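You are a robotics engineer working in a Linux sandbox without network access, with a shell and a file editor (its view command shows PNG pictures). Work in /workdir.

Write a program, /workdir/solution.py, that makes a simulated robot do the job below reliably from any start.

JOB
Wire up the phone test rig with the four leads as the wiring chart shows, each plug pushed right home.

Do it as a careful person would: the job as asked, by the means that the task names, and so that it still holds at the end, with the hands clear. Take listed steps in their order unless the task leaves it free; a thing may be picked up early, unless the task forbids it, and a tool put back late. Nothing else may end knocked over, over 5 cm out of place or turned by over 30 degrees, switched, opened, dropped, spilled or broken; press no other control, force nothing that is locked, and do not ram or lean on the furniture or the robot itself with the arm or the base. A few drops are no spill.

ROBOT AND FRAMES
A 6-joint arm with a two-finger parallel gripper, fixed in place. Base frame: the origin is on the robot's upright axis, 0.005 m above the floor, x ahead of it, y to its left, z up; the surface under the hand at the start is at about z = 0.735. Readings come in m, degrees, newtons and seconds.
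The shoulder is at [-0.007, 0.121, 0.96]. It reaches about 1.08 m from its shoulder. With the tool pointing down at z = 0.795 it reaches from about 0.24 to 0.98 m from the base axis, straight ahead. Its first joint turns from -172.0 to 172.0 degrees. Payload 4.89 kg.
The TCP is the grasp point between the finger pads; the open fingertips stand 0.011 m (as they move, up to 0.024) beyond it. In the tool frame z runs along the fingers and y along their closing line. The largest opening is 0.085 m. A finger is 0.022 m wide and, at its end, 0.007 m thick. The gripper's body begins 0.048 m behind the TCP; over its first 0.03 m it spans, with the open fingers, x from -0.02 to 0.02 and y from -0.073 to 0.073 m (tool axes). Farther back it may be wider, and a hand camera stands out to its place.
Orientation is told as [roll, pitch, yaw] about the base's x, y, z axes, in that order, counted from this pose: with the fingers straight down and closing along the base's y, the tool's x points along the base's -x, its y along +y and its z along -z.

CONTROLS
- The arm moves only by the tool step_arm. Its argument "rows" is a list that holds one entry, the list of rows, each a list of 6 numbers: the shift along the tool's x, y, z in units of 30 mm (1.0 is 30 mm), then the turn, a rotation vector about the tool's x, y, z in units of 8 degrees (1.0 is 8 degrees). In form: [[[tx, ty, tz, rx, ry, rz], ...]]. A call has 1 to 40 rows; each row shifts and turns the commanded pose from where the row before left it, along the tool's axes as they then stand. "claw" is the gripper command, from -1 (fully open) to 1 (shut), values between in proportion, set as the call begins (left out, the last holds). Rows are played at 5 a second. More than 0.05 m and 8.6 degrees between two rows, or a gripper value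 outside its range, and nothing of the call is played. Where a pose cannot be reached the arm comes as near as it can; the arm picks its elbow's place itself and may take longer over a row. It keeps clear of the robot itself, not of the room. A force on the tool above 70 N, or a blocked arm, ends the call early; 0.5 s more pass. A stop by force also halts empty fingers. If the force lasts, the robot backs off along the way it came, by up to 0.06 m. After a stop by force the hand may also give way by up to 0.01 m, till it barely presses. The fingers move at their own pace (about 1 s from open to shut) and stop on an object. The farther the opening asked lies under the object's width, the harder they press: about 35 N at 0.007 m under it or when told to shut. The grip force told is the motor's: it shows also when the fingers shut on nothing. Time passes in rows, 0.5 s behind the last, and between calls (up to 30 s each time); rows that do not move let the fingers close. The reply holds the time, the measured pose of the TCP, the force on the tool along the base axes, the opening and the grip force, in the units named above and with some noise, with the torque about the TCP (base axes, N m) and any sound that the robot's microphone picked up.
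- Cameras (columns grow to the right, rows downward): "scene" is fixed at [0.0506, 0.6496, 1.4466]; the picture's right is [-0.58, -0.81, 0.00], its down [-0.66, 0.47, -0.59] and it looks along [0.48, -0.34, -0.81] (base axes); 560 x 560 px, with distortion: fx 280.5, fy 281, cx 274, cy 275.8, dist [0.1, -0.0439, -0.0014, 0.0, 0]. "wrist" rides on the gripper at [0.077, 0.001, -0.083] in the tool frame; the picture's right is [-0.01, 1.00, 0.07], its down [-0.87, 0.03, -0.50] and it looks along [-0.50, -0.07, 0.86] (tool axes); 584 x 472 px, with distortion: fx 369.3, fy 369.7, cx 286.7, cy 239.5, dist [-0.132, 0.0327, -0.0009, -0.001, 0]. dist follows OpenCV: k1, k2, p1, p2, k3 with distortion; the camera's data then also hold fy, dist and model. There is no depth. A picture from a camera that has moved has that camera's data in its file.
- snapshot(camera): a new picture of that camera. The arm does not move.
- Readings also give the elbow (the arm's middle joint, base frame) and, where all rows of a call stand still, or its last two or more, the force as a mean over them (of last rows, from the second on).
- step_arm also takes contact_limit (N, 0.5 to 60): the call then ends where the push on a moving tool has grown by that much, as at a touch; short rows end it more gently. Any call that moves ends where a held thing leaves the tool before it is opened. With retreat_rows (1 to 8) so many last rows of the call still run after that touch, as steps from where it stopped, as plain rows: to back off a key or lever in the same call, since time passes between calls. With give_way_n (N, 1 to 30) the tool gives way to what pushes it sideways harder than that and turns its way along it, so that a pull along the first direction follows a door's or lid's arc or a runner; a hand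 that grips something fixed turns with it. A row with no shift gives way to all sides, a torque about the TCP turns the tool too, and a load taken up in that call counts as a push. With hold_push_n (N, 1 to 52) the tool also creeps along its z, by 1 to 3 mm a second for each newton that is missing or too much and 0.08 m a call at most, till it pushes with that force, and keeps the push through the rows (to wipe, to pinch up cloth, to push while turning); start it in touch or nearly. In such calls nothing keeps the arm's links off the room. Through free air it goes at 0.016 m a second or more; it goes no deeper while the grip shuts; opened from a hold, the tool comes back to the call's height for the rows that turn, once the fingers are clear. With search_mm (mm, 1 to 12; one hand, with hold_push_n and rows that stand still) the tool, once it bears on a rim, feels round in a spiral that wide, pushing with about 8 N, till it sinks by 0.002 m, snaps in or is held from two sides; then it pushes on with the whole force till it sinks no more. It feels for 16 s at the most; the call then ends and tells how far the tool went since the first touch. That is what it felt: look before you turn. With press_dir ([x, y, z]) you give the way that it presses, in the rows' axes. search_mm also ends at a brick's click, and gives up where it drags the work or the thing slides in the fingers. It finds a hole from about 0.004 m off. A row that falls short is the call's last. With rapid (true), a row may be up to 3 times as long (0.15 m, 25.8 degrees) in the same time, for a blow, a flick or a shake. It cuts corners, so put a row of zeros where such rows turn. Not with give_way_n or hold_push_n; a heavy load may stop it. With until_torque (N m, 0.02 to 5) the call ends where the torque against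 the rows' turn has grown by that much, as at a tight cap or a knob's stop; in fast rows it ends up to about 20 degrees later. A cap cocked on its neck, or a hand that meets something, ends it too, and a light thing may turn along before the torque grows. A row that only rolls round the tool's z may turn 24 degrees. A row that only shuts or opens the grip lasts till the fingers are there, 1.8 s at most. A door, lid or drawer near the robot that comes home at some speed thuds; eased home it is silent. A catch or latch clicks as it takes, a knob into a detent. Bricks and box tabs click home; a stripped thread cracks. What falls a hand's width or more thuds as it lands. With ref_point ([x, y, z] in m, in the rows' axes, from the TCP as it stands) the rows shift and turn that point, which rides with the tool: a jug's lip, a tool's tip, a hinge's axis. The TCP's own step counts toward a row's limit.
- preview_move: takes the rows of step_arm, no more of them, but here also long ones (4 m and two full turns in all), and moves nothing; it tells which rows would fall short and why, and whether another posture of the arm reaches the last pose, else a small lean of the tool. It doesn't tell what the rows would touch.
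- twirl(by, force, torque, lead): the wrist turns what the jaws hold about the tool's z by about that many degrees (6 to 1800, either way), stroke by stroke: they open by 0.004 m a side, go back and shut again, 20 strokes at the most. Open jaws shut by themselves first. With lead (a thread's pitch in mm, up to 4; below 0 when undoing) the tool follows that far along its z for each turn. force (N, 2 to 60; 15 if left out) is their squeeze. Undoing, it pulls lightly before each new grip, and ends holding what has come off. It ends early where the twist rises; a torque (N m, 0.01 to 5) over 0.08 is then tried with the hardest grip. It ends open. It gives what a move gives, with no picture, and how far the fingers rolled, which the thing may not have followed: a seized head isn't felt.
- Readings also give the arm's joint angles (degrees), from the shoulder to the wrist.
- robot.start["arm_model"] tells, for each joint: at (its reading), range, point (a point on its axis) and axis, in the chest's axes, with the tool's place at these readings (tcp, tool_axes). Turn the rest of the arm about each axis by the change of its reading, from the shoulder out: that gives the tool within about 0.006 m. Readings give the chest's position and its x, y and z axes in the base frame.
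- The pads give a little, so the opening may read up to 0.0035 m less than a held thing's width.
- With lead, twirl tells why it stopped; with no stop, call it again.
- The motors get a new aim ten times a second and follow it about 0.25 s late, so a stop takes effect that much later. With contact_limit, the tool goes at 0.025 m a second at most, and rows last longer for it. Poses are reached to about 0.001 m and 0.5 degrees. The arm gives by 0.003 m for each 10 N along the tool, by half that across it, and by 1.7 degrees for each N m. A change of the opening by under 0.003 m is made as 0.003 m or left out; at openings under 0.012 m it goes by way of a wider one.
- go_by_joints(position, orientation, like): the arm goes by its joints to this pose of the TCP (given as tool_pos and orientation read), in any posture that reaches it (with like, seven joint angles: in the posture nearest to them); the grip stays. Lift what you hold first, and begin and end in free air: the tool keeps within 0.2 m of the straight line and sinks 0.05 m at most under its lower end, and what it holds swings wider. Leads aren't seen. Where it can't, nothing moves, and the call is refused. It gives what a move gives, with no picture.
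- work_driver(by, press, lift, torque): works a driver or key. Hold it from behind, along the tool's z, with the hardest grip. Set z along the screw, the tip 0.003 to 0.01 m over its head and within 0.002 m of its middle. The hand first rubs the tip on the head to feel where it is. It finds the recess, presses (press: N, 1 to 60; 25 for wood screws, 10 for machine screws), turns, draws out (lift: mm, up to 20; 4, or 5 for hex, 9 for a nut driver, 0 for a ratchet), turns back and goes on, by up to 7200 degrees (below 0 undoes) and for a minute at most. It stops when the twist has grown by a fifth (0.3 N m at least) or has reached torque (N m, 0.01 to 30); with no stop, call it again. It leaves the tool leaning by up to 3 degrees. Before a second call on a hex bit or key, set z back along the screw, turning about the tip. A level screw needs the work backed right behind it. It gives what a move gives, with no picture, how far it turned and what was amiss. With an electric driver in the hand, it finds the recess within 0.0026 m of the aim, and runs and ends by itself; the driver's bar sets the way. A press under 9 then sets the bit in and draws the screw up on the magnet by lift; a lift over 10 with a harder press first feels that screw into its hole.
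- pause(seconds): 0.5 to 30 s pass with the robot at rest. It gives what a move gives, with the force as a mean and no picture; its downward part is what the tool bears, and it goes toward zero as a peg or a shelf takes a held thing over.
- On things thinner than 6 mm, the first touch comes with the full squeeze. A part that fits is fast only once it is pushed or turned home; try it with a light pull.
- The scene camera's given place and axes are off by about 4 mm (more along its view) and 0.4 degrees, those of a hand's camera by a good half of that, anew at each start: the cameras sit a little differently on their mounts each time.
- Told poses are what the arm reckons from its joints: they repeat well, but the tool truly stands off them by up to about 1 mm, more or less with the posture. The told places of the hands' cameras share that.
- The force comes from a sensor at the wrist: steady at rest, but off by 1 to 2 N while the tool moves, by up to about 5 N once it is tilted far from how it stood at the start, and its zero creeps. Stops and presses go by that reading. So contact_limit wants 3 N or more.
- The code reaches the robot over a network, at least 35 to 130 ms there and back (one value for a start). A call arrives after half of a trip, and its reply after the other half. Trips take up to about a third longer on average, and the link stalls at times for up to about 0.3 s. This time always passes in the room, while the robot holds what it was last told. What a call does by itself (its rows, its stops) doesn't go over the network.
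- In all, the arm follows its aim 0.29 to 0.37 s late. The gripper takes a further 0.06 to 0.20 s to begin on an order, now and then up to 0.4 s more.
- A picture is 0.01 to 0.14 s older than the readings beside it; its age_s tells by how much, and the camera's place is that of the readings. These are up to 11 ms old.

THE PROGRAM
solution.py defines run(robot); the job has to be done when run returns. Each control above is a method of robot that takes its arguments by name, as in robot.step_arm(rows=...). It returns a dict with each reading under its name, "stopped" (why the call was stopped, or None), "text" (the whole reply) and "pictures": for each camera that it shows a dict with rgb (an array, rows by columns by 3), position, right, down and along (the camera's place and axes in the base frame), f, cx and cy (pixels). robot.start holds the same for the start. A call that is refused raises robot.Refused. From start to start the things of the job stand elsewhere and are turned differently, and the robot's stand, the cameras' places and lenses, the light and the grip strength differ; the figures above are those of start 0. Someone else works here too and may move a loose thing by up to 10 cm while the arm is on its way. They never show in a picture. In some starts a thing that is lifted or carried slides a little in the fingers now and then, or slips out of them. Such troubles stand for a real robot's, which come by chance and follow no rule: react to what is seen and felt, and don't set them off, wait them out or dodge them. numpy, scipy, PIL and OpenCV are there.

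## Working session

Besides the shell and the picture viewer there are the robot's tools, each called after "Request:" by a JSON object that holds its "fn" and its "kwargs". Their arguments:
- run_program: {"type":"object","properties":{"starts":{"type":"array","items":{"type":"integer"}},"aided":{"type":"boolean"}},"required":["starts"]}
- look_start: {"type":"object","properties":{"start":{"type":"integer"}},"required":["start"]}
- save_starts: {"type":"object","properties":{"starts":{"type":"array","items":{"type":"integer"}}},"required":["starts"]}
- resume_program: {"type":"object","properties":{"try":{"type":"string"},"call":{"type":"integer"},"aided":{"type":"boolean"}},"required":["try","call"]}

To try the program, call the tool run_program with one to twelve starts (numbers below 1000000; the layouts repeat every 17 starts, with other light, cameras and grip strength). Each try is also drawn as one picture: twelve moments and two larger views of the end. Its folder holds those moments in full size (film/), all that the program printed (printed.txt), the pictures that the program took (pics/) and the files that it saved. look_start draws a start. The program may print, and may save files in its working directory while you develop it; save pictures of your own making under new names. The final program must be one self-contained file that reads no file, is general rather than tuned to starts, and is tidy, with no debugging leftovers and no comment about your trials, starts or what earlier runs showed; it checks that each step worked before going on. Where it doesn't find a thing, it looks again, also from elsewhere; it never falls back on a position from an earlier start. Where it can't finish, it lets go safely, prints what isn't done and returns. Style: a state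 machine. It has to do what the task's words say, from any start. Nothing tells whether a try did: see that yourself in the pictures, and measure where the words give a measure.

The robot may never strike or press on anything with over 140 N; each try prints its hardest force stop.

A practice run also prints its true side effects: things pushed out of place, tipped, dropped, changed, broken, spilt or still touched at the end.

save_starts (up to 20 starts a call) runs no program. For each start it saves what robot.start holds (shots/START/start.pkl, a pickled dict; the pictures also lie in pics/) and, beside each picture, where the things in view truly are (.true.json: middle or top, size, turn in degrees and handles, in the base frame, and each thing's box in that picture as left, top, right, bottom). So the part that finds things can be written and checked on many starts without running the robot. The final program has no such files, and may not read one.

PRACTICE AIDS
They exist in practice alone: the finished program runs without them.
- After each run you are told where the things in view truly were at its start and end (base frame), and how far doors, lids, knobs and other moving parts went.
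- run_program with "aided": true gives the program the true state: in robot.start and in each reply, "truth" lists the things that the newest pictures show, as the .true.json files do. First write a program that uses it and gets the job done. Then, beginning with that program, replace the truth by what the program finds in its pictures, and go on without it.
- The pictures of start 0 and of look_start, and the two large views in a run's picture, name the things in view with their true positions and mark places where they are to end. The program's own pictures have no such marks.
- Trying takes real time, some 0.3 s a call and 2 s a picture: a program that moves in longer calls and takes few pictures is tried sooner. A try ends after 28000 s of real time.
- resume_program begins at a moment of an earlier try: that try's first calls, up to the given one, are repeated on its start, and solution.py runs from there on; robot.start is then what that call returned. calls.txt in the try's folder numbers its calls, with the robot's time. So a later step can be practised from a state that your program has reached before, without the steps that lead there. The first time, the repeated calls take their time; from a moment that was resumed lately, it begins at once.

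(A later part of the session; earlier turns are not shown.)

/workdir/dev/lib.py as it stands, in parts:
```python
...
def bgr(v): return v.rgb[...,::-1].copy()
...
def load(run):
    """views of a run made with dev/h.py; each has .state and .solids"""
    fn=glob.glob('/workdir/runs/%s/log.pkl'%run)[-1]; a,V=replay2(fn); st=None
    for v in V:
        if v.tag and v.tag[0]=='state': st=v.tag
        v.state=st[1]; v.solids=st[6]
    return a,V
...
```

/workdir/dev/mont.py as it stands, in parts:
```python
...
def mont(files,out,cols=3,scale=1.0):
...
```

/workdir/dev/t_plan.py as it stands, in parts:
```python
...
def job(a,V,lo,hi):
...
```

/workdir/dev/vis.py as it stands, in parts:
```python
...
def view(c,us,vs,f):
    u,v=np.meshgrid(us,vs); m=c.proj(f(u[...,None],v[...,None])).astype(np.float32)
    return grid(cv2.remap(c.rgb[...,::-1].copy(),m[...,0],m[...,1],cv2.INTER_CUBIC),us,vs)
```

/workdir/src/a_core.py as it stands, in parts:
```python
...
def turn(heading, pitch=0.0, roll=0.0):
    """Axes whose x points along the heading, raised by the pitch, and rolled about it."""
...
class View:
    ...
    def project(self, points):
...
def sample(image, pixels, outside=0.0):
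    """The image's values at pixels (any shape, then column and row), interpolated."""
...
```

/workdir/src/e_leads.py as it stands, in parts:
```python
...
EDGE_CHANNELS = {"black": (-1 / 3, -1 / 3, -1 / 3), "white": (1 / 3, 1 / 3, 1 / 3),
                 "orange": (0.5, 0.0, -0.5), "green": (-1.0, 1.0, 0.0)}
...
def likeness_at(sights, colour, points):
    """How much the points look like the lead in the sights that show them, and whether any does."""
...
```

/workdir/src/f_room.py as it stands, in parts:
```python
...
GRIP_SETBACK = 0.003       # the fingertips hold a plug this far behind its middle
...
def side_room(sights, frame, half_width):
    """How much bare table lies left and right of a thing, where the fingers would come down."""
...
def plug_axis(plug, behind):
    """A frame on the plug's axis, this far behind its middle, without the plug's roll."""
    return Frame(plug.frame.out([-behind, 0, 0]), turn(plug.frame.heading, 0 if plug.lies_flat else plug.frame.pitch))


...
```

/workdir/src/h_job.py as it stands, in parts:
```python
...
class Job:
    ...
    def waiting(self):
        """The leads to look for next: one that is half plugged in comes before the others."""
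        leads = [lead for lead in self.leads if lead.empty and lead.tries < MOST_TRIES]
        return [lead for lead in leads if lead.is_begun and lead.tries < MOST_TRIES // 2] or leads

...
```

```bash
cd /workdir && cat src/e_leads.py
```

```text
# ---------------------------------------------------------------- leads in the pictures

WORK_AREA = ((-0.36, -0.26), (0.72, 0.40))
CABLE_RADIUS = 0.002
LEAD_LENGTH = 0.37         # from the middle of one plug to that of the other
TRACE_STEP = 0.005
MAP_CELL = 0.0015
EDGE_CHANNELS = {"black": (-1 / 3, -1 / 3, -1 / 3), "white": (1 / 3, 1 / 3, 1 / 3),
                 "orange": (0.5, 0.0, -0.5), "green": (-1.0, 1.0, 0.0)}


def ramp(values, low, high):
    return np.clip((values - low) / (high - low), 0, 1)


class Sight:
    """A view of the table, with how much each pixel looks like each of the leads."""

    def __init__(self, view, solids):
        self.view = view
        self.open = view.clear & ~view.silhouette(solids, 3)
        scale = view.lens[0, 0] / view.frame.origin[2]
        colours = tones(blur(view.rgb, max(0.6, 0.0004 * scale)))
        table = tones(self.background(0.07 * scale))
        light, red, yellow = np.moveaxis(colours - table, -1, 0)
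        side = int(0.032 * scale) | 1
        square = np.ones((side, side), np.uint8)
        lighter = np.minimum(light, cv2.morphologyEx(colours[..., 0], cv2.MORPH_TOPHAT, square))
        darker = np.minimum(-light, cv2.morphologyEx(colours[..., 0], cv2.MORPH_BLACKHAT, square))
        floor = grow(table[..., 0] < np.percentile(table[..., 0][self.open], 70) - 0.65, int(0.008 * scale))
        grey = ramp(np.hypot(red, yellow), 0.32, 0.2) * ~floor
        self.likeness = {"black": ramp(darker, 0.28, 0.55) * grey,
                         "white": ramp(lighter, 0.08, 0.22) * grey,
                         "orange": ramp(yellow + red, 0.25, 0.65),
                         "green": ramp(-red, 0.12, 0.36)}

    def background(self, window):
        """The table's colour without the leads: a wide median over the open pixels."""
        rgb, weight = self.view.rgb[2::4, 2::4].astype(np.float32), self.open[2::4, 2::4].astype(np.float32)
        nearby = blur(rgb * weight[..., None], window / 16) / (blur(weight, window / 16)[..., None] + 1e-6)
        filled = np.where(weight[..., None] > 0, rgb, nearby).astype(np.uint8)
        return cv2.resize(cv2.medianBlur(filled, int(window / 4) | 1), self.open.shape[::-1])

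    def weigh(self, points):
        """The points' pixels, and how well this view shows each: near and from above is best."""
        pixels = self.view.project(points)
        offsets = self.view.frame.origin - points
        density = offsets[..., 2] / np.linalg.norm(offsets, axis=-1) ** 3
        return pixels, (sample(self.open, pixels) > 0.99) * (density > 1.5) * density ** 2


def likeness_at(sights, colour, points):
    """How much the points look like the lead in the sights that show them, and whether any does."""
    total, weights = 0.0, 0.0
    for sight in sights:
        pixels, weight = sight.weigh(points)
        total = total + weight * sample(sight.likeness[colour], pixels)
        weights = weights + weight
    return total / (weights + 1e-9), weights > 0


def table_map(sights, colour):
    """A grid of places at a lying plug's height, and how much each looks like the lead."""
    (u0, v0), (u1, v1) = WORK_AREA
    grid = np.stack(np.meshgrid(np.arange(u0, u1, MAP_CELL), np.arange(v0, v1, MAP_CELL), [0.006]), -1)[:, :, 0]
    return grid, likeness_at(sights, colour, grid)[0]


def plug_pattern(kind):
    """Points around a plug that lies flat, and weights: above zero where the lead's colour belongs."""
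    def strip(weight, xs, ys, height):
        points = np.array([[x, side * y, height] for x in xs for y in ys for side in (-1, 1)])
        return np.c_[points, np.full(len(points), weight / len(points))]

    half, level = kind.width / 2, kind.thickness * (0.5 if kind.round else 0.8)
    along = np.linspace(-0.0115, 0.0115, 7)
    pattern = np.vstack([
        strip(0.45, along, [0.001, half - 0.0025], level), strip(0.25, along, [half - 0.0012], level),
        strip(0.3, [-0.016, -0.019, -0.022, -0.026, -0.03], [0.0006], kind.thickness / 2),
        strip(-0.4, along, [half + 0.0018], level),
        strip(-0.2, [-0.018, -0.021], [0.0055], level),
        strip(-0.15, [0.0165], [kind.pin_width / 2 + 0.0015], level),
        strip(-0.25, BODY_HALF + kind.pin_length + np.array([0.002, 0.005]), [0.0008], kind.thickness / 2)])
    return pattern[:, :3] - kind.thickness / 2 * UP, pattern[:, 3]


def plug_guesses(grid, likeness, kind, count):
    """Rough frames of the places on a table map that look most like such a plug."""
    thick = blur(likeness, 2.2) > 0.55
    spots, cells = grid[thick], np.argwhere(thick)[:, None, ::-1]
    places, weights = plug_pattern(kind)
    headings = np.arange(0, 360, 7.5)
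    scores = np.array([sample(likeness, cells + (places @ turn(heading).T)[:, :2] / MAP_CELL) @ weights
                       for heading in headings]).T
    guesses = []
    while len(guesses) < count and scores.max(initial=0) > 0.4:
        spot, way = np.unravel_index(scores.argmax(), scores.shape)
        guesses.append(Frame(spots[spot], turn(headings[way])))
        near = np.abs(guesses[-1].into(spots)[:, :2]) < (0.014, 0.008)
        scores[np.ix_(near.all(1), np.abs(wrap(headings - headings[way])) < 50)] = 0
    return guesses


def ring(x, radius, count=24):
    angles = np.linspace(0, 2 * np.pi, count, endpoint=False)
    return np.c_[np.full(count, x), radius * np.cos(angles), radius * np.sin(angles)]


@functools.lru_cache(None)
def plug_shapes(kind):
    """The body, with its rounded edges, and the sleeve as convex sets of points."""
    rounding = 0.0004 if kind.round else 0.0012
    sweep = np.radians([0, 22.5, 45, 67.5, 90])
    ends = [(side * (BODY_HALF - rounding * (1 - np.sin(a))), rounding * np.cos(a)) for a in sweep for side in (-1, 1)]
    if kind.round:
        body = np.vstack([ring(x, kind.width / 2 - rounding + radius) for x, radius in ends])
    else:
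        core = np.array([0, kind.width / 2 - rounding, kind.thickness / 2 - rounding])
        body = np.vstack([ring(x, radius + 1e-6) for x, radius in ends])
        body = body + np.sign(body) * core
    return body, np.vstack([ring(-BODY_HALF, 0.0034), ring(-BODY_HALF - SLEEVE_LENGTH, 0.0024)])


def outline(view, frame, shape, count):
    """Evenly spaced points of a convex shape's outline in a view, their normals, and the outline itself."""
    pixels = view.project(frame.out(shape)).astype(np.float32)
    order = cv2.convexHull(pixels, returnPoints=False).ravel()
    loop = np.r_[order, order[0]]
    sides = np.diff(pixels[loop], axis=0)
    lengths = np.linalg.norm(sides, axis=1) + 1e-9
    marks = (np.arange(count) + 0.5) / count * lengths.sum()
    index = np.searchsorted(np.cumsum(lengths), marks)
    share = (1 - (np.cumsum(lengths)[index] - marks) / lengths[index])[:, None]
    normals = sides[index, ::-1] * [1, -1] / lengths[index, None]
    return shape[loop[index]] * (1 - share) + shape[loop[index + 1]] * share, normals, pixels[order]


def plug_outline(view, frame, kind):
    """Points of the plug's outline against the background (in the plug's frame), and their normals."""
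    def outside(points, hull):
        return np.array([cv2.pointPolygonTest(hull, pixel.tolist(), True) < -1.0
                         for pixel in view.project(frame.out(points))])

    body, sleeve = plug_shapes(kind)
    cable = np.vstack([ring(-BODY_HALF - 0.005, CABLE_RADIUS), ring(-0.04, CABLE_RADIUS + 0.0005)])
    body_points, body_normals, body_hull = outline(view, frame, body, 56)
    sleeve_points, sleeve_normals, sleeve_hull = outline(view, frame, sleeve, 14)
    cable_hull = outline(view, frame, cable, 1)[2]
    keep = np.r_[outside(body_points, sleeve_hull), outside(sleeve_points, body_hull)]
    points = np.vstack([body_points, sleeve_points])
    keep &= outside(points, cable_hull)
    return points[keep], np.vstack([body_normals, sleeve_normals])[keep]


def find_edges(view, colour, pixels, normals, reach):
    """How far along each normal the lead's colour ends (in pixels), and how clear that edge is."""
    steps = np.arange(-np.ceil(reach) - 1.5, np.ceil(reach) + 1.6, 0.5)
    beside = np.array([-1.0, 0.0, 1.0])[:, None, None, None] * (normals[:, ::-1] * [1, -1])[:, None]
    profiles = sample(view.rgb, pixels[:, None] + steps[:, None] * normals[:, None] + beside).mean(0)
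    falls = -ndimage.gaussian_filter1d(profiles @ EDGE_CHANNELS[colour], 1.4, order=1, mode="nearest")
    best = 1 + np.argmax((falls * np.exp(-0.5 * (steps / reach) ** 2))[:, 1:-1], axis=1)
    before, peak, after = (falls[np.arange(len(best)), best + k] for k in (-1, 0, 1))
    between = np.clip((before - after) / np.minimum(2 * (before - 2 * peak + after), -1e-6), -1, 1)
    return steps[best] + 0.5 * between, ramp(peak, 0.8, max(2.5, 0.5 * np.percentile(peak, 75)))


def fit_plug(views, masks, colour, kind, guess, spread, start=np.zeros(6)):
    """Fits the plug's outline to the edges in the views (where their masks allow).

    The spread tells how far the guess may be off: along, then about, the plug's axes.
    The search begins `start` such spreads from the guess.
    Returns the frame and the share of the outline that lies on an edge.
    """
    x, agreement = np.r_[start, np.zeros(2 * len(views))], 0.0
    view_error = 0.0005 * (len(views) > 1)
    for reach in (0.003, 0.002, 0.0012, 0.0008, 0.0008):
        frame = guess @ small_move(x[:6] * spread)
        nudged = [guess @ small_move((x[:6] + 0.05 * e) * spread) for e in np.eye(6)]
        rows, misses, weights = [], [], []
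        for index, (view, mask) in enumerate(zip(views, masks)):
            depth = view.frame.into(frame.origin)[2]
            if depth < 0.05 or not sample(np.ones(mask.shape), view.project(frame.origin)):
                continue
            scale, shift = view.lens[0, 0] / depth, slice(6 + 2 * index, 8 + 2 * index)
            points, normals = plug_outline(view, frame, kind)
            pixels = view.project(frame.out(points))
            shown = sample(mask, pixels) > 0.99
            if shown.sum() < 8:
                continue
            points, normals, pixels = points[shown], normals[shown], pixels[shown]
            offsets, clarity = find_edges(view, colour, pixels + x[shift] * view_error * scale, normals,
                                          max(reach * scale, 1.5))
            slopes = np.zeros((len(points), len(x)))
            shifts = np.array([view.project(other.out(points)) for other in nudged]) - pixels
            slopes[:, :6] = (shifts * normals).sum(-1).T / 0.05
            slopes[:, shift] = normals * view_error * scale
            noise = 0.4 + 0.0001 * scale
            rows.append(slopes / noise)
            misses.append(offsets / noise)
            weights.append(clarity)
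        if not rows:
            return guess, 0.0
        rows, misses, clarity = np.vstack(rows), np.concatenate(misses), np.concatenate(weights)
        step = np.zeros(len(x))
        for softness in (reach / 0.0006, reach / 0.0008, 1.0):
            weight = 0.3 * clarity / (1 + ((misses - rows @ step) / softness) ** 2)
            step = np.linalg.solve(rows.T @ (weight[:, None] * rows) + np.eye(len(x)), rows.T @ (weight * misses) - x)
        x = x + step
        agreement = float(np.mean(clarity * np.exp(-0.5 * (misses - rows @ step) ** 2)))
    return guess @ small_move(x[:6] * spread), agreement


LYING_SPREAD = np.array([0.004, 0.004, 0.001, 4.0, 2.5, 12.0])
TILTED_SPREAD = np.array([0.004, 0.004, 0.004, 20.0, 12.0, 12.0])


class Plug(namedtuple("Plug", "colour kind frame score")):
    """A plug as it was seen; the score tells how clearly."""

    @property
    def is_rolled(self):
        return not self.kind.round and abs(self.frame.axes[2, 1]) > 0.36

    @property
    def lies_flat(self):
        low = self.frame.origin[2] < self.kind.thickness / 2 + 0.004
        return low and not self.is_rolled and abs(self.frame.pitch) < 10


def fit_in_sights(sights, plug, spread, start=np.zeros(6)):
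    return fit_plug([sight.view for sight in sights], [sight.open for sight in sights], plug.colour, plug.kind,
                    plug.frame, spread * [1, 1, 1, 0.01 if plug.kind.round else 1, 1, 1], start)


def refit(sights, plug):
    """The plug as it fits these sights; one that lay nearly flat is taken to lie so still."""
    colour, kind, guess, _ = plug
    if plug.lies_flat:
        plug = plug._replace(frame=Frame([*guess.origin[:2], kind.thickness / 2], turn(guess.heading)))
    frame, agreement = fit_in_sights(sights, plug, LYING_SPREAD if plug.lies_flat else TILTED_SPREAD)
    if plug.lies_flat:
        places, weights = plug_pattern(kind)
        score = (agreement + likeness_at(sights, colour, frame.out(places))[0] @ weights) / 2
    else:
        axis = frame.out(np.linspace([-0.026, 0, 0], [0.01, 0, 0], 13))
        score = 0.9 * agreement * np.sqrt(likeness_at(sights, colour, axis)[0].mean())
    return Plug(colour, kind, frame, score)


def with_tilt(sights, plug):
    """The plug with a pitch or roll, where sights from several sides fit that clearly better than lying flat."""
    if len(sights) < 2 or not plug.lies_flat:
        return plug
    frame, agreement = max((fit_in_sights(sights, plug, TILTED_SPREAD, np.array([0, 0, 1, roll, pitch, 0]))
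                            for roll, pitch in ((0, 0), (0, 1.5), (0, -1.5), (2, 0), (-2, 0))), key=lambda fit: fit[1])
    tilted = plug._replace(frame=frame, score=max(plug.score, 0.9 * agreement))
    return plug if tilted.lies_flat or agreement < fit_in_sights(sights, plug, LYING_SPREAD)[1] + 0.06 else tilted


def tilted_plugs(sights, colour, kinds):
    """Fits of plugs that stand on their narrow side or are propped up by their cable."""
    fits = []
    for sight in sights:
        for guess in plug_guesses(*table_map([sight], colour), BARREL, 2):
            others = sorted(sights, key=lambda other: other.weigh(guess.origin)[1])[-3:]
            ray = sight.view.frame.origin - guess.origin
            starts = [Plug(colour, kind, Frame(guess.origin + rise * ray / ray[2], turn(guess.heading, pitch, roll)), 0)
                      for rise, pitch in ((0.003, 0), (0.006, -15), (0.011, -32), (0.016, -50), (0.014, 0))
                      for kind in kinds for roll in ((0,) if kind.round else (0, 60, 120))]
            best = max((refit(others, start) for start in starts), key=lambda fit: fit.score)
            fits.append(refit(others, best))
    return fits


def clearest(plugs, kinds):
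    """Of overlapping fits the best, and no more of each kind than wanted."""
    wanted, chosen = list(kinds), []
    for plug in sorted(plugs, key=lambda plug: -plug.score):
        apart = all((np.abs(other.frame.into(plug.frame.origin)) > (0.02, 0.008, 0.008)).any() for other in chosen)
        if plug.score > 0.45 and apart and plug.kind in wanted:
            wanted.remove(plug.kind)
            chosen.append(plug)
    return chosen


def find_plugs(sights, colour, kinds, thorough=False, false_places=()):
    """The lead's plugs of the given kinds in these sights, but for unclear ones at places known to be bare."""
    def believed(fits):
        return [fit for fit in fits if fit.score > 0.7
                or all(np.linalg.norm(fit.frame.origin - place) > 0.03 for place in false_places)]

    grid, likeness = table_map(sights, colour)
    plugs = clearest(believed(refit(sights, Plug(colour, kind, guess, 0.0)) for kind in set(kinds)
                              for guess in plug_guesses(grid, likeness, kind, 5)), kinds)
    if thorough and sum(plug.score > 0.62 for plug in plugs) < len(kinds):
        plugs = clearest(plugs + believed(tilted_plugs(sights[-5:], colour, set(kinds))), kinds)
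    return plugs


def look_again(sights, plug):
    """The plug as closer sights show it, or None if it isn't there."""
    fits = [refit(sights, plug._replace(frame=plug.frame @ Frame([x, 0, 0], np.eye(3)))) for x in (0, -0.006, 0.006)]
    fits = [with_tilt(sights, refit(sights, max(fits, key=lambda fit: fit.score)))]
    if fits[0].score < 0.62:
        fits += [fit for fit in find_plugs(sights, plug.colour, [plug.kind], thorough=len(sights) > 1)
                 if np.linalg.norm(fit.frame.origin - plug.frame.origin) < 0.02]
    best = max(fits, key=lambda fit: fit.score)
    return best if best.score > 0.5 else None


def trace_cable(sights, plug, length):
    """Frames along the cable, from the plug's sleeve on, as far as it shows; x points to the plug."""
    place, heading = plug.frame.out([-BODY_HALF - SLEEVE_LENGTH, 0, 0]), plug.frame.heading
    place[2] = 1.5 * CABLE_RADIUS
    bends = np.arange(-36, 37, 3)
    ahead = np.arange(1, 9)[:, None, None] * 0.002
    frames, unseen = [], 0
    while len(frames) * TRACE_STEP < length and unseen < 4:
        points = place - ahead * np.array([unit(heading + bend) for bend in bends])
        likeness = likeness_at(sights, plug.colour, points)[0]
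        best = np.argmax(ndimage.gaussian_filter1d(likeness.mean(0), 1.5) - 0.003 * np.abs(bends))
        heading += bends[best]
        place = place - TRACE_STEP * unit(heading)
        frames.append(Frame(place, turn(heading)))
        unseen = unseen + 1 if likeness[1:4, best].mean() < 0.25 else 0
    return frames[:len(frames) - unseen]


def clutter_at(sights, points, colours=EDGE_CHANNELS):
    """How much the points look like any of the leads."""
    bare = np.zeros(points.shape[:-1])
    return np.max([bare] + [likeness_at(sights, colour, points)[0] for colour in colours], axis=0)
```

```bash
cd /workdir && cat src/g_hold.py && sed -n 1,60p src/b_rig.py
```

```text
# ---------------------------------------------------------------- a plug in the hand

HELD_SPREAD = np.array([0.002, 0.0005, 0.0012, 0.5, 5.0, 0.5])
SEATED_SPREAD = np.array([0.004, 0.001, 0.0005, 0.5, 1.5, 1.5])
FIRM_PUSH, SEATING_PUSH, HARD_PUSH = 17.0, 28.0, 57.0
PROBES = np.array([(0, 0, 0), (0, 0, 0), (0, 0, -2), (0, 0, 2), (2, 0, 0), (-2, 0, 0), (0, 0, -4), (0, 0, 4)]) / 1000


def seat_frame(place, gap=0.0):
    """The frame of a plug whose body stands this far off the socket at that place."""
    return Frame(place - [0, BODY_HALF + gap, 0], turn(90))


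class Hold:
    """A plug between the fingers. `hand` is the hand's pose in the plug's frame."""

    def __init__(self, arm, plug):
        self.arm, self.colour, self.kind = arm, plug.colour, plug.kind
        self.hand = self.squared(Frame(plug.frame.origin, turn(plug.frame.heading, plug.frame.pitch)), arm.tool)
        self.snapped = False

    @staticmethod
    def squared(frame, tool):
        hand = Pose.of(frame.inverse() @ tool)
        return Pose(hand.tip * [1, 0, 1], 0.0, hand.lean)

    @property
    def is_firm(self):
        return abs(self.arm.gap - self.kind.width) < 0.0015

    @property
    def is_rolled(self):
        """Whether a flat plug is held by its broad sides or across its corners."""
        kind = self.kind
        fits = kind.thickness - 0.001 < self.arm.gap < np.hypot(kind.width, kind.thickness) + 0.0005
        return fits and not kind.round and not self.is_firm

    def frame(self, tool):
        return tool @ self.hand.tool().inverse()

    def pose_at(self, place, depth):
        """The hand's pose with the pin this deep in the socket at that place."""
        return Pose(seat_frame(place, self.kind.pin_length - depth).out(self.hand.tip), 90.0, self.hand.lean)

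    def depth(self, place):
        return self.frame(self.arm.tool).out([BODY_HALF + self.kind.pin_length, 0, 0])[1] - place[1]

    def backdrop_pose(self, place):
        """A pose where the plug stands out: a white one against the phone's screen, others against the table."""
        pose = self.pose_at(place + 0.01 * UP, -0.095)
        if self.colour != "white":
            return pose
        plug = self.frame(pose.tool()).origin
        ray = plug - pose.tool().out(self.arm.mount.origin)
        return pose.shifted(PHONE_SCREEN + 0.045 * ray / ray[2] - plug)

    def look(self, spread=HELD_SPREAD):
        """Sees whether the plug has slid or tilted between the fingers."""
        view = self.arm.look()
        between = ~view.silhouette([view.tool.out(solid) for solid in gripper_solids(self.kind.width - 0.002)])
        expected = self.frame(view.tool)
        fits = [fit_plug([view], [between], self.colour, self.kind, expected, spread, np.array([x, 0, x, 0, pitch, 0]))
                for x in (0, -1.2, 1.2) for pitch in (0, -2, 2)]
        ends = np.array([[-0.02, 0, 0], [0.02, 0, 0]])
        merits = [share - 15 * np.linalg.norm(frame.out(ends) - expected.out(ends)) for frame, share in fits]
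        frame, agreement = fits[np.argmax(merits)]
        if agreement > 0.45:
            self.hand = self.squared(frame, view.tool)
        return agreement

    def push(self, limit):
        """Pushes the plug on till it bears, giving way to the socket's guidance in place and pitch; then eases off."""
        def pose(ahead, sag):
            swung = start.shifted(aside + [0, ahead, -pin[1] * np.radians(tilt)])
            return swung._replace(lean=start.lean + tilt + sag)

        arm, torques = self.arm, []
        for rest in (1, 1, 3):
            arm.move(rest=rest)
            torques.append(arm.torque)
        arm.heard("snap")
        start, free_force, free_torque = arm.pose, arm.force, np.mean(torques, axis=0)
        pin = self.frame(start.tool()).out([BODY_HALF + self.kind.pin_length / 2, 0, 0]) - start.tip
        lever = start.tool().origin - start.tip - pin
        aside, tilt, sag = np.zeros(3), 0.0, 0.0
        for ahead in np.arange(0.003, self.kind.pin_length + 0.028, 0.0015):
            moved = arm.move(pose(ahead, sag), step=0.001, rest=2)
            force, there = arm.force - free_force, Pose.of(arm.tool)
            gone = there.tip[1] - start.tip[1]
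            self.snapped |= arm.heard("snap")
            if not moved or -force[1] > (FIRM_PUSH if self.snapped else limit) or gone > self.kind.pin_length + 0.008:
                break
            bending = (arm.torque - free_torque + np.cross(lever, force))[0]
            aside = np.clip(aside + 0.00015 * force * [1, 0, 1], -0.003, 0.003)
            tilt = np.clip(tilt + 5 * (bending - np.clip(bending, -0.12, 0.12)), min(11 - start.lean, 0), 9)
            sag = arm.pose.lean - there.lean
        arm.move(pose(gone + 0.0008, 0), step=0.002, rest=1)
        self.snapped |= arm.heard("snap")

    def is_caught(self):
        """Whether the pin is in a hole: it then resists being moved to either side."""
        middle, forces = self.arm.pose, []
        for side in (-1, 1, 0):
            self.arm.move(middle.shifted([side * 0.002, -0.0008 - 0.0005 * abs(side), 0]), step=0.002, rest=3)
            forces.append(self.arm.force[0])
        return forces[0] - forces[1] > 5.0

    def insert(self, place):
        """Pushes the plug in, trying right around the place if it lands on the rim; False if it never enters."""
        arm = self.arm
        for probe in PROBES:
            before = self.pose_at(place, -0.018).at_height(arm.pose.tip[2])
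            drawn_back = before.shifted([arm.pose.tip[0] - place[0], 0, 0])
            arm.travel(drawn_back, before, self.pose_at(place, -0.012), step=0.01)
            for gap in (0.005, 0.003):
                arm.travel(self.pose_at(place + probe, -gap), step=0.004, rest=1)
            self.push(FIRM_PUSH)
            if self.snapped:
                return True
            if self.is_caught():
                self.push(HARD_PUSH)
                return True
            depth = self.depth(place)
            arm.move(arm.pose.shifted([0, -max(depth, 0) - 0.012, 0]), step=0.004)
            if not self.is_firm:
                break
            if abs(depth) < 0.007:
                self.hand = self.hand.shifted([depth, 0, 0])
            backdrop = self.backdrop_pose(place)
            arm.travel(*(arm.pose.shifted((backdrop.tip - arm.pose.tip) * axes) for axes in (UP, [1, 0, 1])),
                       backdrop, step=0.015)
            self.look(HELD_SPREAD * [0.2, 1, 2, 1, 1, 1])
        return False


# ---------------------------------------------------------------- the rig

SOCKET_HEIGHT = 0.040
RIG_BOXES = [((-0.040, 0, 0), (0.040, 0.110, 0.108)),      # supply
             ((0.049, 0, 0), (0.167, 0.080, 0.084)),       # hub
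             ((0.175, 0, 0), (0.264, 0.080, 0.108)),       # meter
             ((0.272, 0, 0), (0.371, 0.165, 0.052)),       # phone on its stand
             ((0.381, 0, 0), (0.456, 0.080, 0.130))]       # speaker
RIG_FEET = [(((u0 + u1) / 2 - 0.014, v1, 0), ((u0 + u1) / 2 + 0.014, v1 + 0.026, 0.004))
            for (u0, _, _), (u1, v1, _) in RIG_BOXES]
RIG_MIDDLE = np.array([0.21, 0.04, 0.05])
PHONE_SCREEN = np.array([0.322, 0.048, 0.047])

BEIGE, CHARCOAL, BLUE, GREY = (215, 210, 190), (58, 58, 62), (45, 110, 190), (105, 105, 108)
CRIMSON, BLACK, PAPER, DISPLAY = (185, 45, 75), (25, 25, 28), (215, 215, 215), (130, 150, 115)
TABLE_GREY = (175, 175, 178)


def patch(colour, low, high, counts, normal, shade=1.0):
    """Sample points of a flat patch: place, normal and colour in each row."""
    lines = [a + (b - a) * (np.arange(n) + 0.5) / n for a, b, n in zip(low, high, counts)]
    places = np.stack(np.meshgrid(*lines), -1).reshape(-1, 3)
    return np.c_[places, np.tile([*normal, *(shade * np.array(colour))], (len(places), 1))]


def rig_looks():
    def top(colour, u0, u1, v0, v1, height, columns, rows):
        return patch(colour, (u0, v0, height), (u1, v1, height), (columns, rows, 1), UP)

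    def front(colour, u0, u1, w0, w1, columns, rows):
        return patch(colour, (u0, 0, w0), (u1, 0, w1), (columns, 1, rows), (0, -1, 0), 0.72)

    return np.vstack([
        top(BEIGE, -0.04, 0.04, 0.03, 0.11, 0.108, 6, 6), top(BEIGE, -0.04, 0.04, 0, 0.01, 0.108, 6, 1),
        top(CHARCOAL, 0.049, 0.167, 0.03, 0.08, 0.084, 9, 4), top(PAPER, 0.078, 0.138, 0.008, 0.028, 0.084, 4, 2),
        top(BLUE, 0.175, 0.264, 0.03, 0.08, 0.108, 8, 5), top(PAPER, 0.187, 0.253, 0.008, 0.028, 0.108, 4, 2),
        top(BLACK, 0.29, 0.353, 0.008, 0.10, 0.047, 4, 5), top(CRIMSON, 0.354, 0.36, 0, 0.10, 0.047, 1, 6),
        top(GREY, 0.381, 0.456, 0.03, 0.08, 0.130, 5, 3), top(PAPER, 0.386, 0.451, 0.008, 0.028, 0.130, 4, 1),
        front(BEIGE, -0.04, 0.04, 0, 0.055, 6, 4), front(DISPLAY, -0.033, 0.033, 0.06, 0.082, 4, 1),
        front(CHARCOAL, 0.049, 0.167, 0.022, 0.06, 9, 2), front(CHARCOAL, 0.049, 0.167, 0, 0.01, 9, 1),
        front(BLUE, 0.175, 0.264, 0, 0.056, 7, 4), front(DISPLAY, 0.187, 0.253, 0.06, 0.082, 5, 2),
        front(CHARCOAL, 0.272, 0.371, 0, 0.03, 7, 2), front(CRIMSON, 0.283, 0.315, 0.033, 0.047, 4, 1),
        front(CRIMSON, 0.33, 0.345, 0.033, 0.047, 2, 1), front(GREY, 0.381, 0.456, 0, 0.05, 5, 3),
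        top(TABLE_GREY, -0.04, 0.456, -0.02, -0.005, 0, 26, 1)])


class Likeness:
    """Scores how well a coloured model, set down somewhere, matches the pictures."""

    WEIGHTS = np.array([1.0, 1.6, 1.3])

    def __init__(self, looks, views):
        self.places, self.normals = looks[:, :3], looks[:, 3:6]
        self.wanted = tones(looks[:, 6:]) * self.WEIGHTS
        self.views = views
        self.images = [tones(blur(view.rgb, 1.0)) * self.WEIGHTS.astype(np.float32) for view in views]

    def scores(self, origins, heading, size=1.0):
        """One correlation for each picture and origin, lowered where little is in sight."""
        axes = turn(heading)
```

```bash
cd /workdir && for f in dev/lib.py dev/h.py dev/rec.py dev/s.py dev/show.py dev/t_plan.py dev/mk_resume.py dev/ed.py; do echo "=== $f"; cat $f; done
```

```text
=== dev/lib.py
import glob,sys,pickle,json,os
sys.path.insert(0,'/workdir/dev')
for f in sorted(glob.glob('/workdir/src/*.py')): exec(compile(open(f).read(),f,'exec'))
from mont import mont
class Fake:
    def __init__(s,st): s.start=st
def shot(s): return pickle.load(open(f'/workdir/shots/{s}/start.pkl','rb'))
def draw_solids(im,view,solids,col=(0,255,255),k=1):
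    for s in solids:
        cv2.polylines(im,[cv2.convexHull(np.rint(((view.project(s)+0.5)*k-0.5)*8).astype(np.int32))],True,col,1,cv2.LINE_AA,3)
    return im
def bgr(v): return v.rgb[...,::-1].copy()
def unpack(r):
    r=dict(r); r['pictures']={k:dict(p,rgb=cv2.imdecode(p['rgb'],1)) for k,p in r.get('pictures',{}).items()}; return r
def replay(fn):
    log=pickle.load(open(fn,'rb')); a=Arm(Fake(unpack(log[0][2]))); V=[]; T={}
    for n,kw,r in log:
        if n=='note' and kw[0]=='rig': a.world=Frame(kw[1],kw[2])
    for n,kw,r in log:
        for t in r.get('truth',[]): T[(t['name'],tuple(t['centre']))]=t
        if 'tool_pos' in r: a.reply=r
        if n=='snapshot' and kw['camera']=='wrist':
            v=a.wrist_view(unpack(r)['pictures']['wrist']); v.gap=a.gap; V.append(v)
    return a,V,list(T.values())
def calibrated(s):
    a,V,T=replay('/workdir/data/survey%d.pkl'%s)
    for _ in range(2):
        rig,me,S=fit_sockets(V[6:14]); a.world=a.world@rig; a.mount_error=a.mount_error@me
        for v in V: v.frame=rig.inverse()@v.frame@me; v.tool=rig.inverse()@v.tool
    return a,V,T
GOOD=[s for s in range(17) if s not in (4,8,12)]
def replay2(fn):
    """views with the notes applied as they come; each view has .truth, .call, .gap"""
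    log=pickle.load(open(fn,'rb')); a=Arm(Fake(unpack(log[0][2]))); V=[]; c=0
    for n,kw,r in log:
        if n=='note' and kw[0]=='rig': a.world=Frame(kw[1],kw[2])
        if n=='note' and kw[0]=='mount': a.mount_error=Frame(kw[1],kw[2])
    tag=None
    for n,kw,r in log:
        if n=='note': tag=kw
        if n not in('note','start'): c+=1
        if 'tool_pos' in r: a.reply=r
        if n=='snapshot' and kw['camera']=='wrist':
            v=a.wrist_view(unpack(r)['pictures']['wrist']); v.gap=a.gap; v.call=c; v.truth=r.get('truth',[]); v.tag=tag; v.t=a.reply['t']; V.append(v)
    return a,V
def crop(v,p,half=80,k=2):
    c=v.project(p); im=cv2.getRectSubPix(bgr(v),(2*half,2*half),tuple(map(float,np.rint(c)+0.5)))
    im=cv2.resize(im,None,fx=k,fy=k,interpolation=cv2.INTER_CUBIC); cv2.putText(im,str(getattr(v,'call','')),(3,14),0,0.5,(0,255,255)); return im
np.set_printoptions(linewidth=200,suppress=True,precision=4)
KINDS={'black':(BARREL,BARREL),'orange':(WIDE,SLIM),'white':(WIDE,SLIM),'green':(JACK,JACK)}
KN={k.name:k for k in (BARREL,WIDE,SLIM,JACK)}
def perr(a,p,T):
    c=[t for t in T if p.colour in t['name'] and 'plug' in t['name']]
    if not c: return None
    mid=p.frame.out([(p.kind.pin_length-SLEEVE_LENGTH)/2,0,0])
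    t=min(c,key=lambda t:np.linalg.norm(a.world.into(t['centre'])-mid))
    e=(mid-a.world.into(t['centre']))@turn(p.frame.heading)*1000
    return np.r_[e,wrap(p.frame.heading-(t['yaw']+90-a.world.heading)),p.frame.pitch-(t['tilt']-90),p.frame.roll], p.kind.name in t['name']
def draw_plug(im,v,p,col=(0,255,255),k=1,off=0):
    for sh in plug_shapes(p.kind):
        cv2.polylines(im,[cv2.convexHull(np.rint(((v.project(p.frame.out(sh))-off+0.5)*k-0.5)*8).astype(np.int32))],True,col,1,cv2.LINE_AA,3)
def pcrop(v,p,half=50,k=3,txt=''):
    c=np.rint(v.project(p.frame.origin)); im=crop(v,p.frame.origin,half,k); draw_plug(im,v,p,k=k,off=c-half+1)
    cv2.putText(im,txt,(3,im.shape[0]-5),0,0.45,(255,0,255)); return im
def load(run):
    """views of a run made with dev/h.py; each has .state and .solids"""
    fn=glob.glob('/workdir/runs/%s/log.pkl'%run)[-1]; a,V=replay2(fn); st=None
    for v in V:
        if v.tag and v.tag[0]=='state': st=v.tag
        v.state=st[1]; v.solids=st[6]
    return a,V
def of(V,*states): return [v for v in V if v.state in states]
=== dev/h.py
np.set_printoptions(suppress=True,linewidth=200,precision=3)
def _truth(a,col,near=None):
    T=[t for n,k,r in a.robot.log[-3:] for t in r.get('truth',[]) if col in t['name'] and 'plug' in t['name']]
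    if near is not None: T=sorted(T,key=lambda t:np.linalg.norm(a.world.into(t['centre'])-near))[:1]
    return T
def _err(a,p):
    mid=p.frame.out([(p.kind.pin_length-SLEEVE_LENGTH)/2,0,0]); T=_truth(a,p.colour,mid)
    if not T: return ''
    t=T[0]; e=(mid-a.world.into(t['centre']))@turn(p.frame.heading)*1000
    return 'err%s'%np.r_[e,wrap(p.frame.heading-(t['yaw']+90-a.world.heading)),p.frame.pitch-(t['tilt']-90)].round(1)
def _pl(p): return '%s %s (%.3f %.3f %.3f) h%.0f p%.0f r%.0f s%.2f'%(p.colour,p.kind.name,*p.frame.origin,p.frame.heading,p.frame.pitch,p.frame.roll,p.score)
def _wrap(cls,name,after,before=None):
    f=getattr(cls,name)
    @functools.wraps(f)
    def g(s,*a,**k):
        if before: before(s,*a)
        try: r=f(s,*a,**k)
        except Stopped as e:
            if cls is Job: print('   STOPPED',name,str(e)[:150],s.arm.pose.tip,s.arm.gap)
            raise
        after(s,r,*a); return r
    setattr(cls,name,g)
def _calls(a): return sum(n not in('note','start') for n,_,_ in a.robot.log)
def _state(name):
    def before(s):
        a=s.arm; a.robot.note('state',name,a.world.origin,a.world.axes,a.mount_error.origin,a.mount_error.axes,dict(s.room.solids))
        print('%d t%.0f %s'%(_calls(a),a.reply['t'],name.upper()))
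    def after(s,r):
        a=s.arm
        if name=='measure_sockets':
            a.robot.note('rig',a.world.origin,a.world.axes); a.robot.note('mount',a.mount_error.origin,a.mount_error.axes)
            print('   mount',a.mount_error.origin*1000,'sock z',np.array([p[2] for p in s.places.values()])*1000)
        if name=='survey':
            for l in s.waiting():
                for p in l.loose: print('   ',_pl(p))
        if name=='choose' and s.plan:
            p=s.plan; g=p.grasp or p.pinch.grasp
            print('   plan %.1f %s lean %.0f open %.0f gcost %.1f'%(p.cost,_pl(p.plug),g.pose.lean,g.opening*1000,g.cost),'HANG'*p.hanging,'PINCH %.3f %d'%p.pinch[1:] if p.pinch else '',_err(a,p.plug) if r.__name__!='inspect' else '')
        if name in('take_plug','shift_plug','unplug'): print('   gap',a.gap,'grip',a.reply['grasp_force'],r.__name__,s.hold and (s.hold.hand.tip*1000).round(1))
    _wrap(Job,name,after,before)
for _n in 'find_rig feel_table measure_sockets read_chart survey choose inspect take_plug carry_hanging carry put_down insert accept check_seat shift_plug unplug recover check_all clear_hand'.split():
    if hasattr(Job,_n): _state(_n)
_wrap(Job,'seat_gap',lambda s,r:print('   seat',s.socket.name,r and round(r*1000,1)))
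_wrap(Arm,'feel_down',lambda s,r,*a:print('   felt',r and round(r*1000,1),s.force.round(1)))
_wrap(Hold,'look',lambda s,r,*a:print('   held',(s.hand.tip*1000).round(1),'lean %.1f ag %.2f'%(s.hand.lean,r),_err(s.arm,Plug(s.colour,s.kind,s.frame(s.arm.tool),0))))
_wrap(Hold,'is_caught',lambda s,r:print('   caught',r,[(np.array(q['force'])@s.arm.world.axes).round(1) for n,k,q in s.arm.robot.log[-3:]]))
def _push(s,r,lim):
    a=s.arm; out=[]; keep=a.reply; place=_J[0].places[_J[0].socket.name]
    for n,k,q in a.robot.log[s._n:]:
        a.reply=q; p=(s.frame(a.tool).out([BODY_HALF+s.kind.pin_length,0,0])-place)*1000
        out.append('%.1f:%.0f%s'%(p[1],-a.force[1],'*' if q.get('heard') else ''))
    print('   push',s.kind.name,s.snapped,'off',p[[0,2]].round(1),'d %.1f |'%p[1],' '.join(out)); a.reply=keep
_wrap(Hold,'push',_push,lambda s,*a:setattr(s,'_n',len(s.arm.robot.log)))
_J=[]
def run(robot):
    import sys,traceback,time
    robot=Rec(robot); old=sys.stdout; sys.stdout=open('out.txt','w',buffering=1); t0=time.process_time()
    try:
        job=Job(robot); _J[:]=[job]; job.run()
        print('left',[k.name for l in job.leads for k in l.empty],'tries',[l.tries for l in job.leads],'cpu %.0f'%(time.process_time()-t0),file=old)
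    except Exception: traceback.print_exc(file=old,limit=-3)
    finally: sys.stdout.close(); sys.stdout=old; robot.save()
=== dev/rec.py


import pickle as _pickle
class Rec:
    """dev only: records every call"""
    def __init__(s, robot):
        s._r=robot; s.start=robot.start; s.Refused=robot.Refused; s.log=[('start',{},s._slim(robot.start))]
    def _slim(s,r):
        r=dict(r); r['pictures']={k:dict(p,rgb=cv2.imencode('.png',np.asarray(p['rgb']),[cv2.IMWRITE_PNG_COMPRESSION,1])[1]) for k,p in r.get('pictures',{}).items()}
        return r
    def __getattr__(s,name):
        f=getattr(s._r,name)
        def g(**kw):
            r=f(**kw); s.log.append((name,kw,s._slim(r))); return r
        return g
    def note(s,*a): s.log.append(('note',a,{}))
    def save(s): _pickle.dump(s.log,open('log.pkl','wb'))
=== dev/s.py
# one line per handling: s.py run...
import sys,re
for run in sys.argv[1:]:
    print('==',run); line=''; plan=''; seats=[]; prev=''
    for l in open('/workdir/runs/%s/out.txt'%run):
        l=l.rstrip('\n')
        m=re.match(r'\s+plan \S+ (\w+) (\w+) \((\S+) (\S+) (\S+)\) h(\S+) p(\S+) r(\S+) s(\S+) lean (\S+) open \S+ gcost (\S+) (\S*) (PINCH \S+ \S+)?',l)
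        if m:
            g=m.groups(); plan='%s-%s(%.0f,%.0f,%.0f)h%s'%(g[0][:2],g[1][0],*[float(x)*1000 for x in g[2:5]],g[5])+(' p%s'%g[6] if abs(float(g[6]))>5 else '')+(' r%s'%g[7] if abs(float(g[7]))>12 else '')+(' s%s'%g[8] if float(g[8])<.75 else '')+(' l%s'%g[9] if g[9] not in('14','0') else '')+(' g%s'%g[10] if float(g[10])>1.5 else '')+' '+g[11][:1]+(g[12] or '').replace('INCH ',''); continue
        m=re.match(r'(\d+) t\d+ (\w+)',l)
        if m:
            c,s=m.groups()
            if s in('TAKE_PLUG','SHIFT_PLUG'): print(line); line=c+' '+plan
            elif s in('PUT_DOWN','RECOVER','CHECK_SEAT','UNPLUG'): line+=' '+s
            elif s=='SURVEY' and prev in('INSPECT','CHOOSE','TAKE_PLUG'): line+=' [%s:%s>SURVEY]'%(c,prev)
            prev=s; continue
        m=re.match(r'\s+felt (\S+)',l)
        if m and line and (m.group(1)=='None' or float(m.group(1))>1.5): line+=' felt'+m.group(1)
        m=re.match(r'\s+held \[\s*(\S+)\s+\S+\s+(\S+)\s*\] lean (\S+) ag (\S+)',l)
        if m: line+=' held(%.0f,%.0f,%.0f'%tuple(map(float,m.groups()[:3]))+(' a'+m.group(4) if float(m.group(4))<.7 else '')+')'
        m=re.match(r'\s+push \w+ (\w)\w+ off \[(.*?)\] d (\S+)',l)
        if m: line+=' %s%s'%(m.group(1),m.group(3))+('[%s]'%m.group(2) if max(abs(float(x)) for x in m.group(2).split())>1 else '')
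        if 'caught' in l: line+=' c'+l.split()[1][0]
        if 'STOPPED' in l or 'Not done' in l or "n't" in l: line+=' '+l.strip()[:90]
        if l.startswith('   seat'): seats.append(l.split()[-1])
    print(line); print('seats',' '.join(seats))
=== dev/show.py
# show.py run out cols scale calls...   (a-b ranges)
import sys
exec(open('/workdir/dev/lib.py').read())
a,V=load(sys.argv[1]); ims=[]
for c in sys.argv[5:]:
    lo,hi=(map(int,c.split('-')) if '-' in c else (int(c),int(c)))
    for v in V:
        if lo<=v.call<=hi:
            im=bgr(v); cv2.putText(im,'%d %s'%(v.call,v.state),(3,24),0,0.9,(0,255,255),2); ims.append(im)
mont(ims,'/workdir/v/%s.png'%sys.argv[2],int(sys.argv[3]),float(sys.argv[4])); print(len(ims))
=== dev/t_plan.py
# offline: detection + plans on the first survey of runs
import sys,time
exec(open('/workdir/dev/lib.py').read())
def job(a,V,lo,hi):
    j=Job.__new__(Job); j.arm=a; j.room=Room(a); W=[v for v in V if lo<=v.call<=hi]
    for k,s in W[-1].solids.items(): j.room.put(k,s)
    j.sights=[j.room.sight(v) for v in W]
    j.leads=[Lead(*r) for r in (('black',('SUPPLY OUT','HUB IN')),('orange',('HUB FAST','METER IN')),('white',('METER OUT','PHONE CHARGE')),('green',('PHONE EAR','SPEAKER AUX')))]
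    for l in j.leads: l.empty=[s for s in l.sockets if s.name not in j.room.solids]
    j.room.raised={l.colour for l in j.leads if len(l.empty)<2}; t=time.time()
    for l in j.waiting(): l.loose=find_plugs(j.sights,l.colour,[s.kind for s in l.empty],True)
    t1=time.time()
    for l in j.waiting():
        for p in l.loose:
            print('%s %s (%.3f %.3f %.3f) h%.0f p%.0f s%.2f'%(p.colour,p.kind.name,*p.frame.origin,p.frame.heading,p.frame.pitch,p.score),
              ['%.1f g%.1f l%.0f %s'%(q.cost,(q.grasp or q.pinch.grasp).cost,(q.grasp or q.pinch.grasp).pose.lean,'H'*q.hanging+('P%.3f,%d'%q.pinch[1:] if q.pinch else '')) for q in j.plans_for(l,p)])
    print('times %.1f %.1f'%(t1-t,time.time()-t1)); return j
if __name__=='__main__':
    a,V=load(sys.argv[1])
    for r in sys.argv[2:]: print('--',r); job(a,V,*map(int,r.split('-')))
=== dev/mk_resume.py
# mk_resume.py RUN CALL [state] -> dev/xr.py ; then ./build.sh dev/h.py dev/xr.py
import sys
exec(open('/workdir/dev/lib.py').read())
run,call=sys.argv[1],int(sys.argv[2]); log=pickle.load(open('/workdir/runs/%s/log.pkl'%run,'rb')); c=0
for n,kw,r in log:
    if n not in('note','start'): c+=1
    if c>call: break
    if n=='note' and kw[0]=='state': st=kw
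L=lambda x:repr(np.asarray(x).tolist())
open('/workdir/dev/xr.py','w').write('''
def _restore(s):
    a=s.arm; a.world=Frame(%s,%s); a.mount_error=Frame(%s,%s)
    a.robot.note('rig',a.world.origin,a.world.axes); a.robot.note('mount',a.mount_error.origin,a.mount_error.axes)
    s.places={n:np.array([k.u,0,SOCKET_HEIGHT]) for n,k in SOCKETS.items()}
    for k,v in %r.items(): s.room.put(k,np.array(v))
    s.leads=[Lead(*r) for r in (('black',('SUPPLY OUT','HUB IN')),('orange',('HUB FAST','METER IN')),('white',('METER OUT','PHONE CHARGE')),('green',('PHONE EAR','SPEAKER AUX')))]
    for l in s.leads:
        l.empty=[k for k in l.sockets if k.name not in s.room.solids]
        if %r: l.tries=99 if l.colour not in %r else 10
    s.room.raised={l.colour for l in s.leads if len(l.empty)<2}
    if %r: s.check_all=s.clear_hand
    return s.survey
Job.find_rig=_restore
'''%(*map(L,st[2:6]),{k:v.tolist() for k,v in st[6].items() if isinstance(k,str)},*[sys.argv[3:]]*3))
=== dev/ed.py
def sub(path,old,new,count=1):
    path='/workdir/src/'+path; s=open(path).read(); assert old in s,(path,old); open(path,'w').write(s.replace(old,new,count))
def cut(path,a,b,new):
    path='/workdir/src/'+path; s=open(path).read(); i=s.index(a); j=s.index(b,i) if b else len(s); open(path,'w').write(s[:i]+new+s[j:])
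A,B,C,D,E,F,G,H='a_core.py b_rig.py c_sockets.py d_chart.py e_leads.py f_room.py g_hold.py h_job.py'.split()
```

```bash
cd /workdir && cat > dev/t_side.py <<'EOF'
# t_side.py RUN lo-hi colour : per-colour clutter beside each plug
import sys
args=sys.argv[1:]; __name__='x'
exec(open('/workdir/dev/t_plan.py').read())
a,V=load(args[0]); ims=[]
j=job(a,V,*map(int,args[1].split('-')))
for l in j.waiting():
    if l.colour not in args[2:]: continue
    for p in l.loose:
        fr=plug_axis(p,GRIP_SETBACK); print(p.kind.name,side_room(j.sights,fr,p.kind.width/2))
        g=np.stack(np.meshgrid(np.arange(-0.06,0.06,0.0004),np.arange(0.06,-0.06,-0.0004),[0]),-1)[:,:,0]@turn(fr.heading).T+fr.origin
        L={c:likeness_at(j.sights,c,g)[0] for c in EDGE_CHANNELS}
        ims.append((np.dstack([L['white'],np.maximum(L['green'],L['orange']),L['black']])*255).astype(np.uint8))
        for s in j.sights[-2:]: ims.append(sample(bgr(s.view),s.view.project(g)).astype(np.uint8))
mont(ims,'/workdir/v/a.png',3,1)
EOF
python3 dev/s.py 024_start25 024_start31 024_start206; python3 dev/t_side.py 024_start25 224-228 white
```

```text
== 024_start25

41 gr-j(424,-51,5)h136  held(-3,-1,12) F8.5 cT T14.1
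96 gr-j(449,-67,5)h24  held(-3,-1,12) F8.1 cT T13.7
158 wh-s(551,117,4)h107 H held(-2,-1,11) F1.0 cT T5.7
211 wh-w(204,-106,5)h139 P0.033 0
228 wh-w(262,-79,5)h110 P0.033 0
245 wh-w(75,-161,5)h-177  held(-4,-2,14) F2.6 cT T8.8
301 bl-b(-165,110,6)h99 s0.69 H felt4.2 [309:TAKE_PLUG>SURVEY]
317 or-w(-121,10,5)h84 P0.033 0
336 bl-b(-142,117,5)h82 s0.74 g5.0  felt3.9 held(-3,2,13) F4.8 cT T10.2
388 bl-b(-99,-108,6)h148 s0.74  held(-3,-2,12) F4.1 cT T10.1
442 or-s(-59,-105,4)h134 g2.5 P0.083 0
461 or-s(-139,-92,4)h105 g2.3 P0.078 0
480 or-s(-81,-96,4)h116 g1.7 P0.058 0
499 or-w(-128,-109,5)h69 P0.000 0
516 or-w(-60,-92,5)h91 P0.033 0 STOPPED shift_plug stopped in row 2: the held thing left the tool; the commanded pose is n RECOVER
535 or-s(-125,-126,4)h145  held(-4,-1,15) F2.9 cT T7.1
585 or-w(89,-141,5)h-173 P0.038 0
602 or-w(103,-107,11)h167 p7 r-39 g1.6 P0.053 0
627 or-w(-64,-168,8)h-167 r92 l12  PUT_DOWN UNPLUG held(-2,-3,14) F1.3 cT T6.1
717 or-w(39,-129,8)h111 r91 s0.69 g1.6 P0.053 0
734 or-w(49,-145,5)h138 P0.038 0 STOPPED shift_plug stopped in row 11: the force on the tool changed by as much as was aske RECOVER PUT_DOWN UNPLUG held(-3,-3,16) F2.5 cT T6.5
818 or-w(319,-231,9)h13 r92 l13  PUT_DOWN
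839 or-w(429,-133,13)h20 p-6 s0.73 P0.048 0
856 or-w(443,-125,7)h15  PUT_DOWN STOPPED put_down stopped in row 4: the held thing left the tool; the commanded pose is now RECOVER UNPLUG held(-3,-4,18) F1.6 cT T5.4 Not done: the orange lead isn't home in HUB FAST.
seats -0.6 -0.6 -0.3 0.3 0.8 0.7 0.1 0.3 -0.0 -0.6
== 024_start31

48 or-s(-55,-15,4)h122 l26  held(-4,2,26) T6.4
87 or-w(15,-141,5)h173  held(-3,-2,14) T9.1
135 bl-b(-140,131,6)h50  held(-3,-2,13) T9.7
176 bl-b(-44,-135,6)h-171  held(-3,-2,12) T9.8
219 wh-s(594,160,4)h157 H held(-3,-1,13) T6.3
264 wh-w(201,-73,4)h124 P0.033 0
281 wh-w(251,-76,5)h120 P0.033 0 UNPLUG held(-2,-3,16) T5.8
340 wh-w(201,-79,5)h125 P0.043 0
357 wh-w(251,-77,5)h118 P0.048 0 UNPLUG held(-2,-3,16) T5.7
416 wh-w(420,-144,5)h-18  held(-4,-2,14) T8.6
458 gr-j(531,168,5)h82 H held(-3,-1,12) T14.2
506 gr-j(309,-123,5)h113  held(-3,-2,12) T13.5
seats 0.3 0.7 -0.4 0.3 0.4 0.3 0.2 0.7 -0.1 -0.4
== 024_start206

43 bl-b(-135,140,6)h85  held(-3,-1,13) F4.2 cT T10.2
94 bl-b(-66,-136,6)h152  held(-3,-2,13) F3.5 cT T9.4
153 gr-j(509,106,5)h131  felt2.5 held(-2,1,15) F8.0 cT T14.4
208 gr-j(430,-131,5)h-3  held(-3,-2,14) F7.2 cT T13.8
270 wh-w(568,49,5)h130 H held(-3,-2,14) F4.2 cT T8.3
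328 wh-s(421,-45,5)h47 g3.5 P0.118 0
345 wh-s(299,-65,4)h67  held(-3,-1,9 a0.65) F3.0[-0.2  1.4] cT T6.4[-0.6  1.3]
398 or-w(26,179,5)h114 l-10 P0.000 0
423 or-s(-52,-73,6)h95 s0.54 g15.0 H felt3.7 [433:TAKE_PLUG>SURVEY] [447:INSPECT>SURVEY]
461 or-s(25,133,5)h-145 s0.67 l18 H [466:TAKE_PLUG>SURVEY]
480 or-s(-47,-69,5)h101 s0.53 l-10 g16.4 P0.000 180 felt3.8
506 or-s(-84,141,4)h64 l-10 P0.000 0
531 or-s(-93,-93,5)h67 H held(-5,-2,21) F3.4 cT T7.9[ 0.  -1.2] [590:CHOOSE>SURVEY] UNPLUG held(-2,-3,18) F2.5 cT T6.4 [660:CHOOSE>SURVEY] UNPLUG held(-2,-2,17) F1.8 cT T5.8
724 or-w(226,-129,10)h3 r68 s0.68  PUT_DOWN
753 or-w(441,-164,11)h-88 r72 l13  PUT_DOWN UNPLUG held(-3,-3,18) F1.9 cT T6.2 Not done: the orange lead isn't home in HUB FAST.
seats -0.0 0.2 0.3 -0.3 0.1 0.4 0.2 0.7 -0.3 -0.4
white wide (0.262 -0.079 0.005) h110 p1 s0.83 ['14.9 g15.0 l14 ', '10.0 g1.0 l0 P0.033,0']
times 0.2 0.5
wide [0.021 0.003]
```

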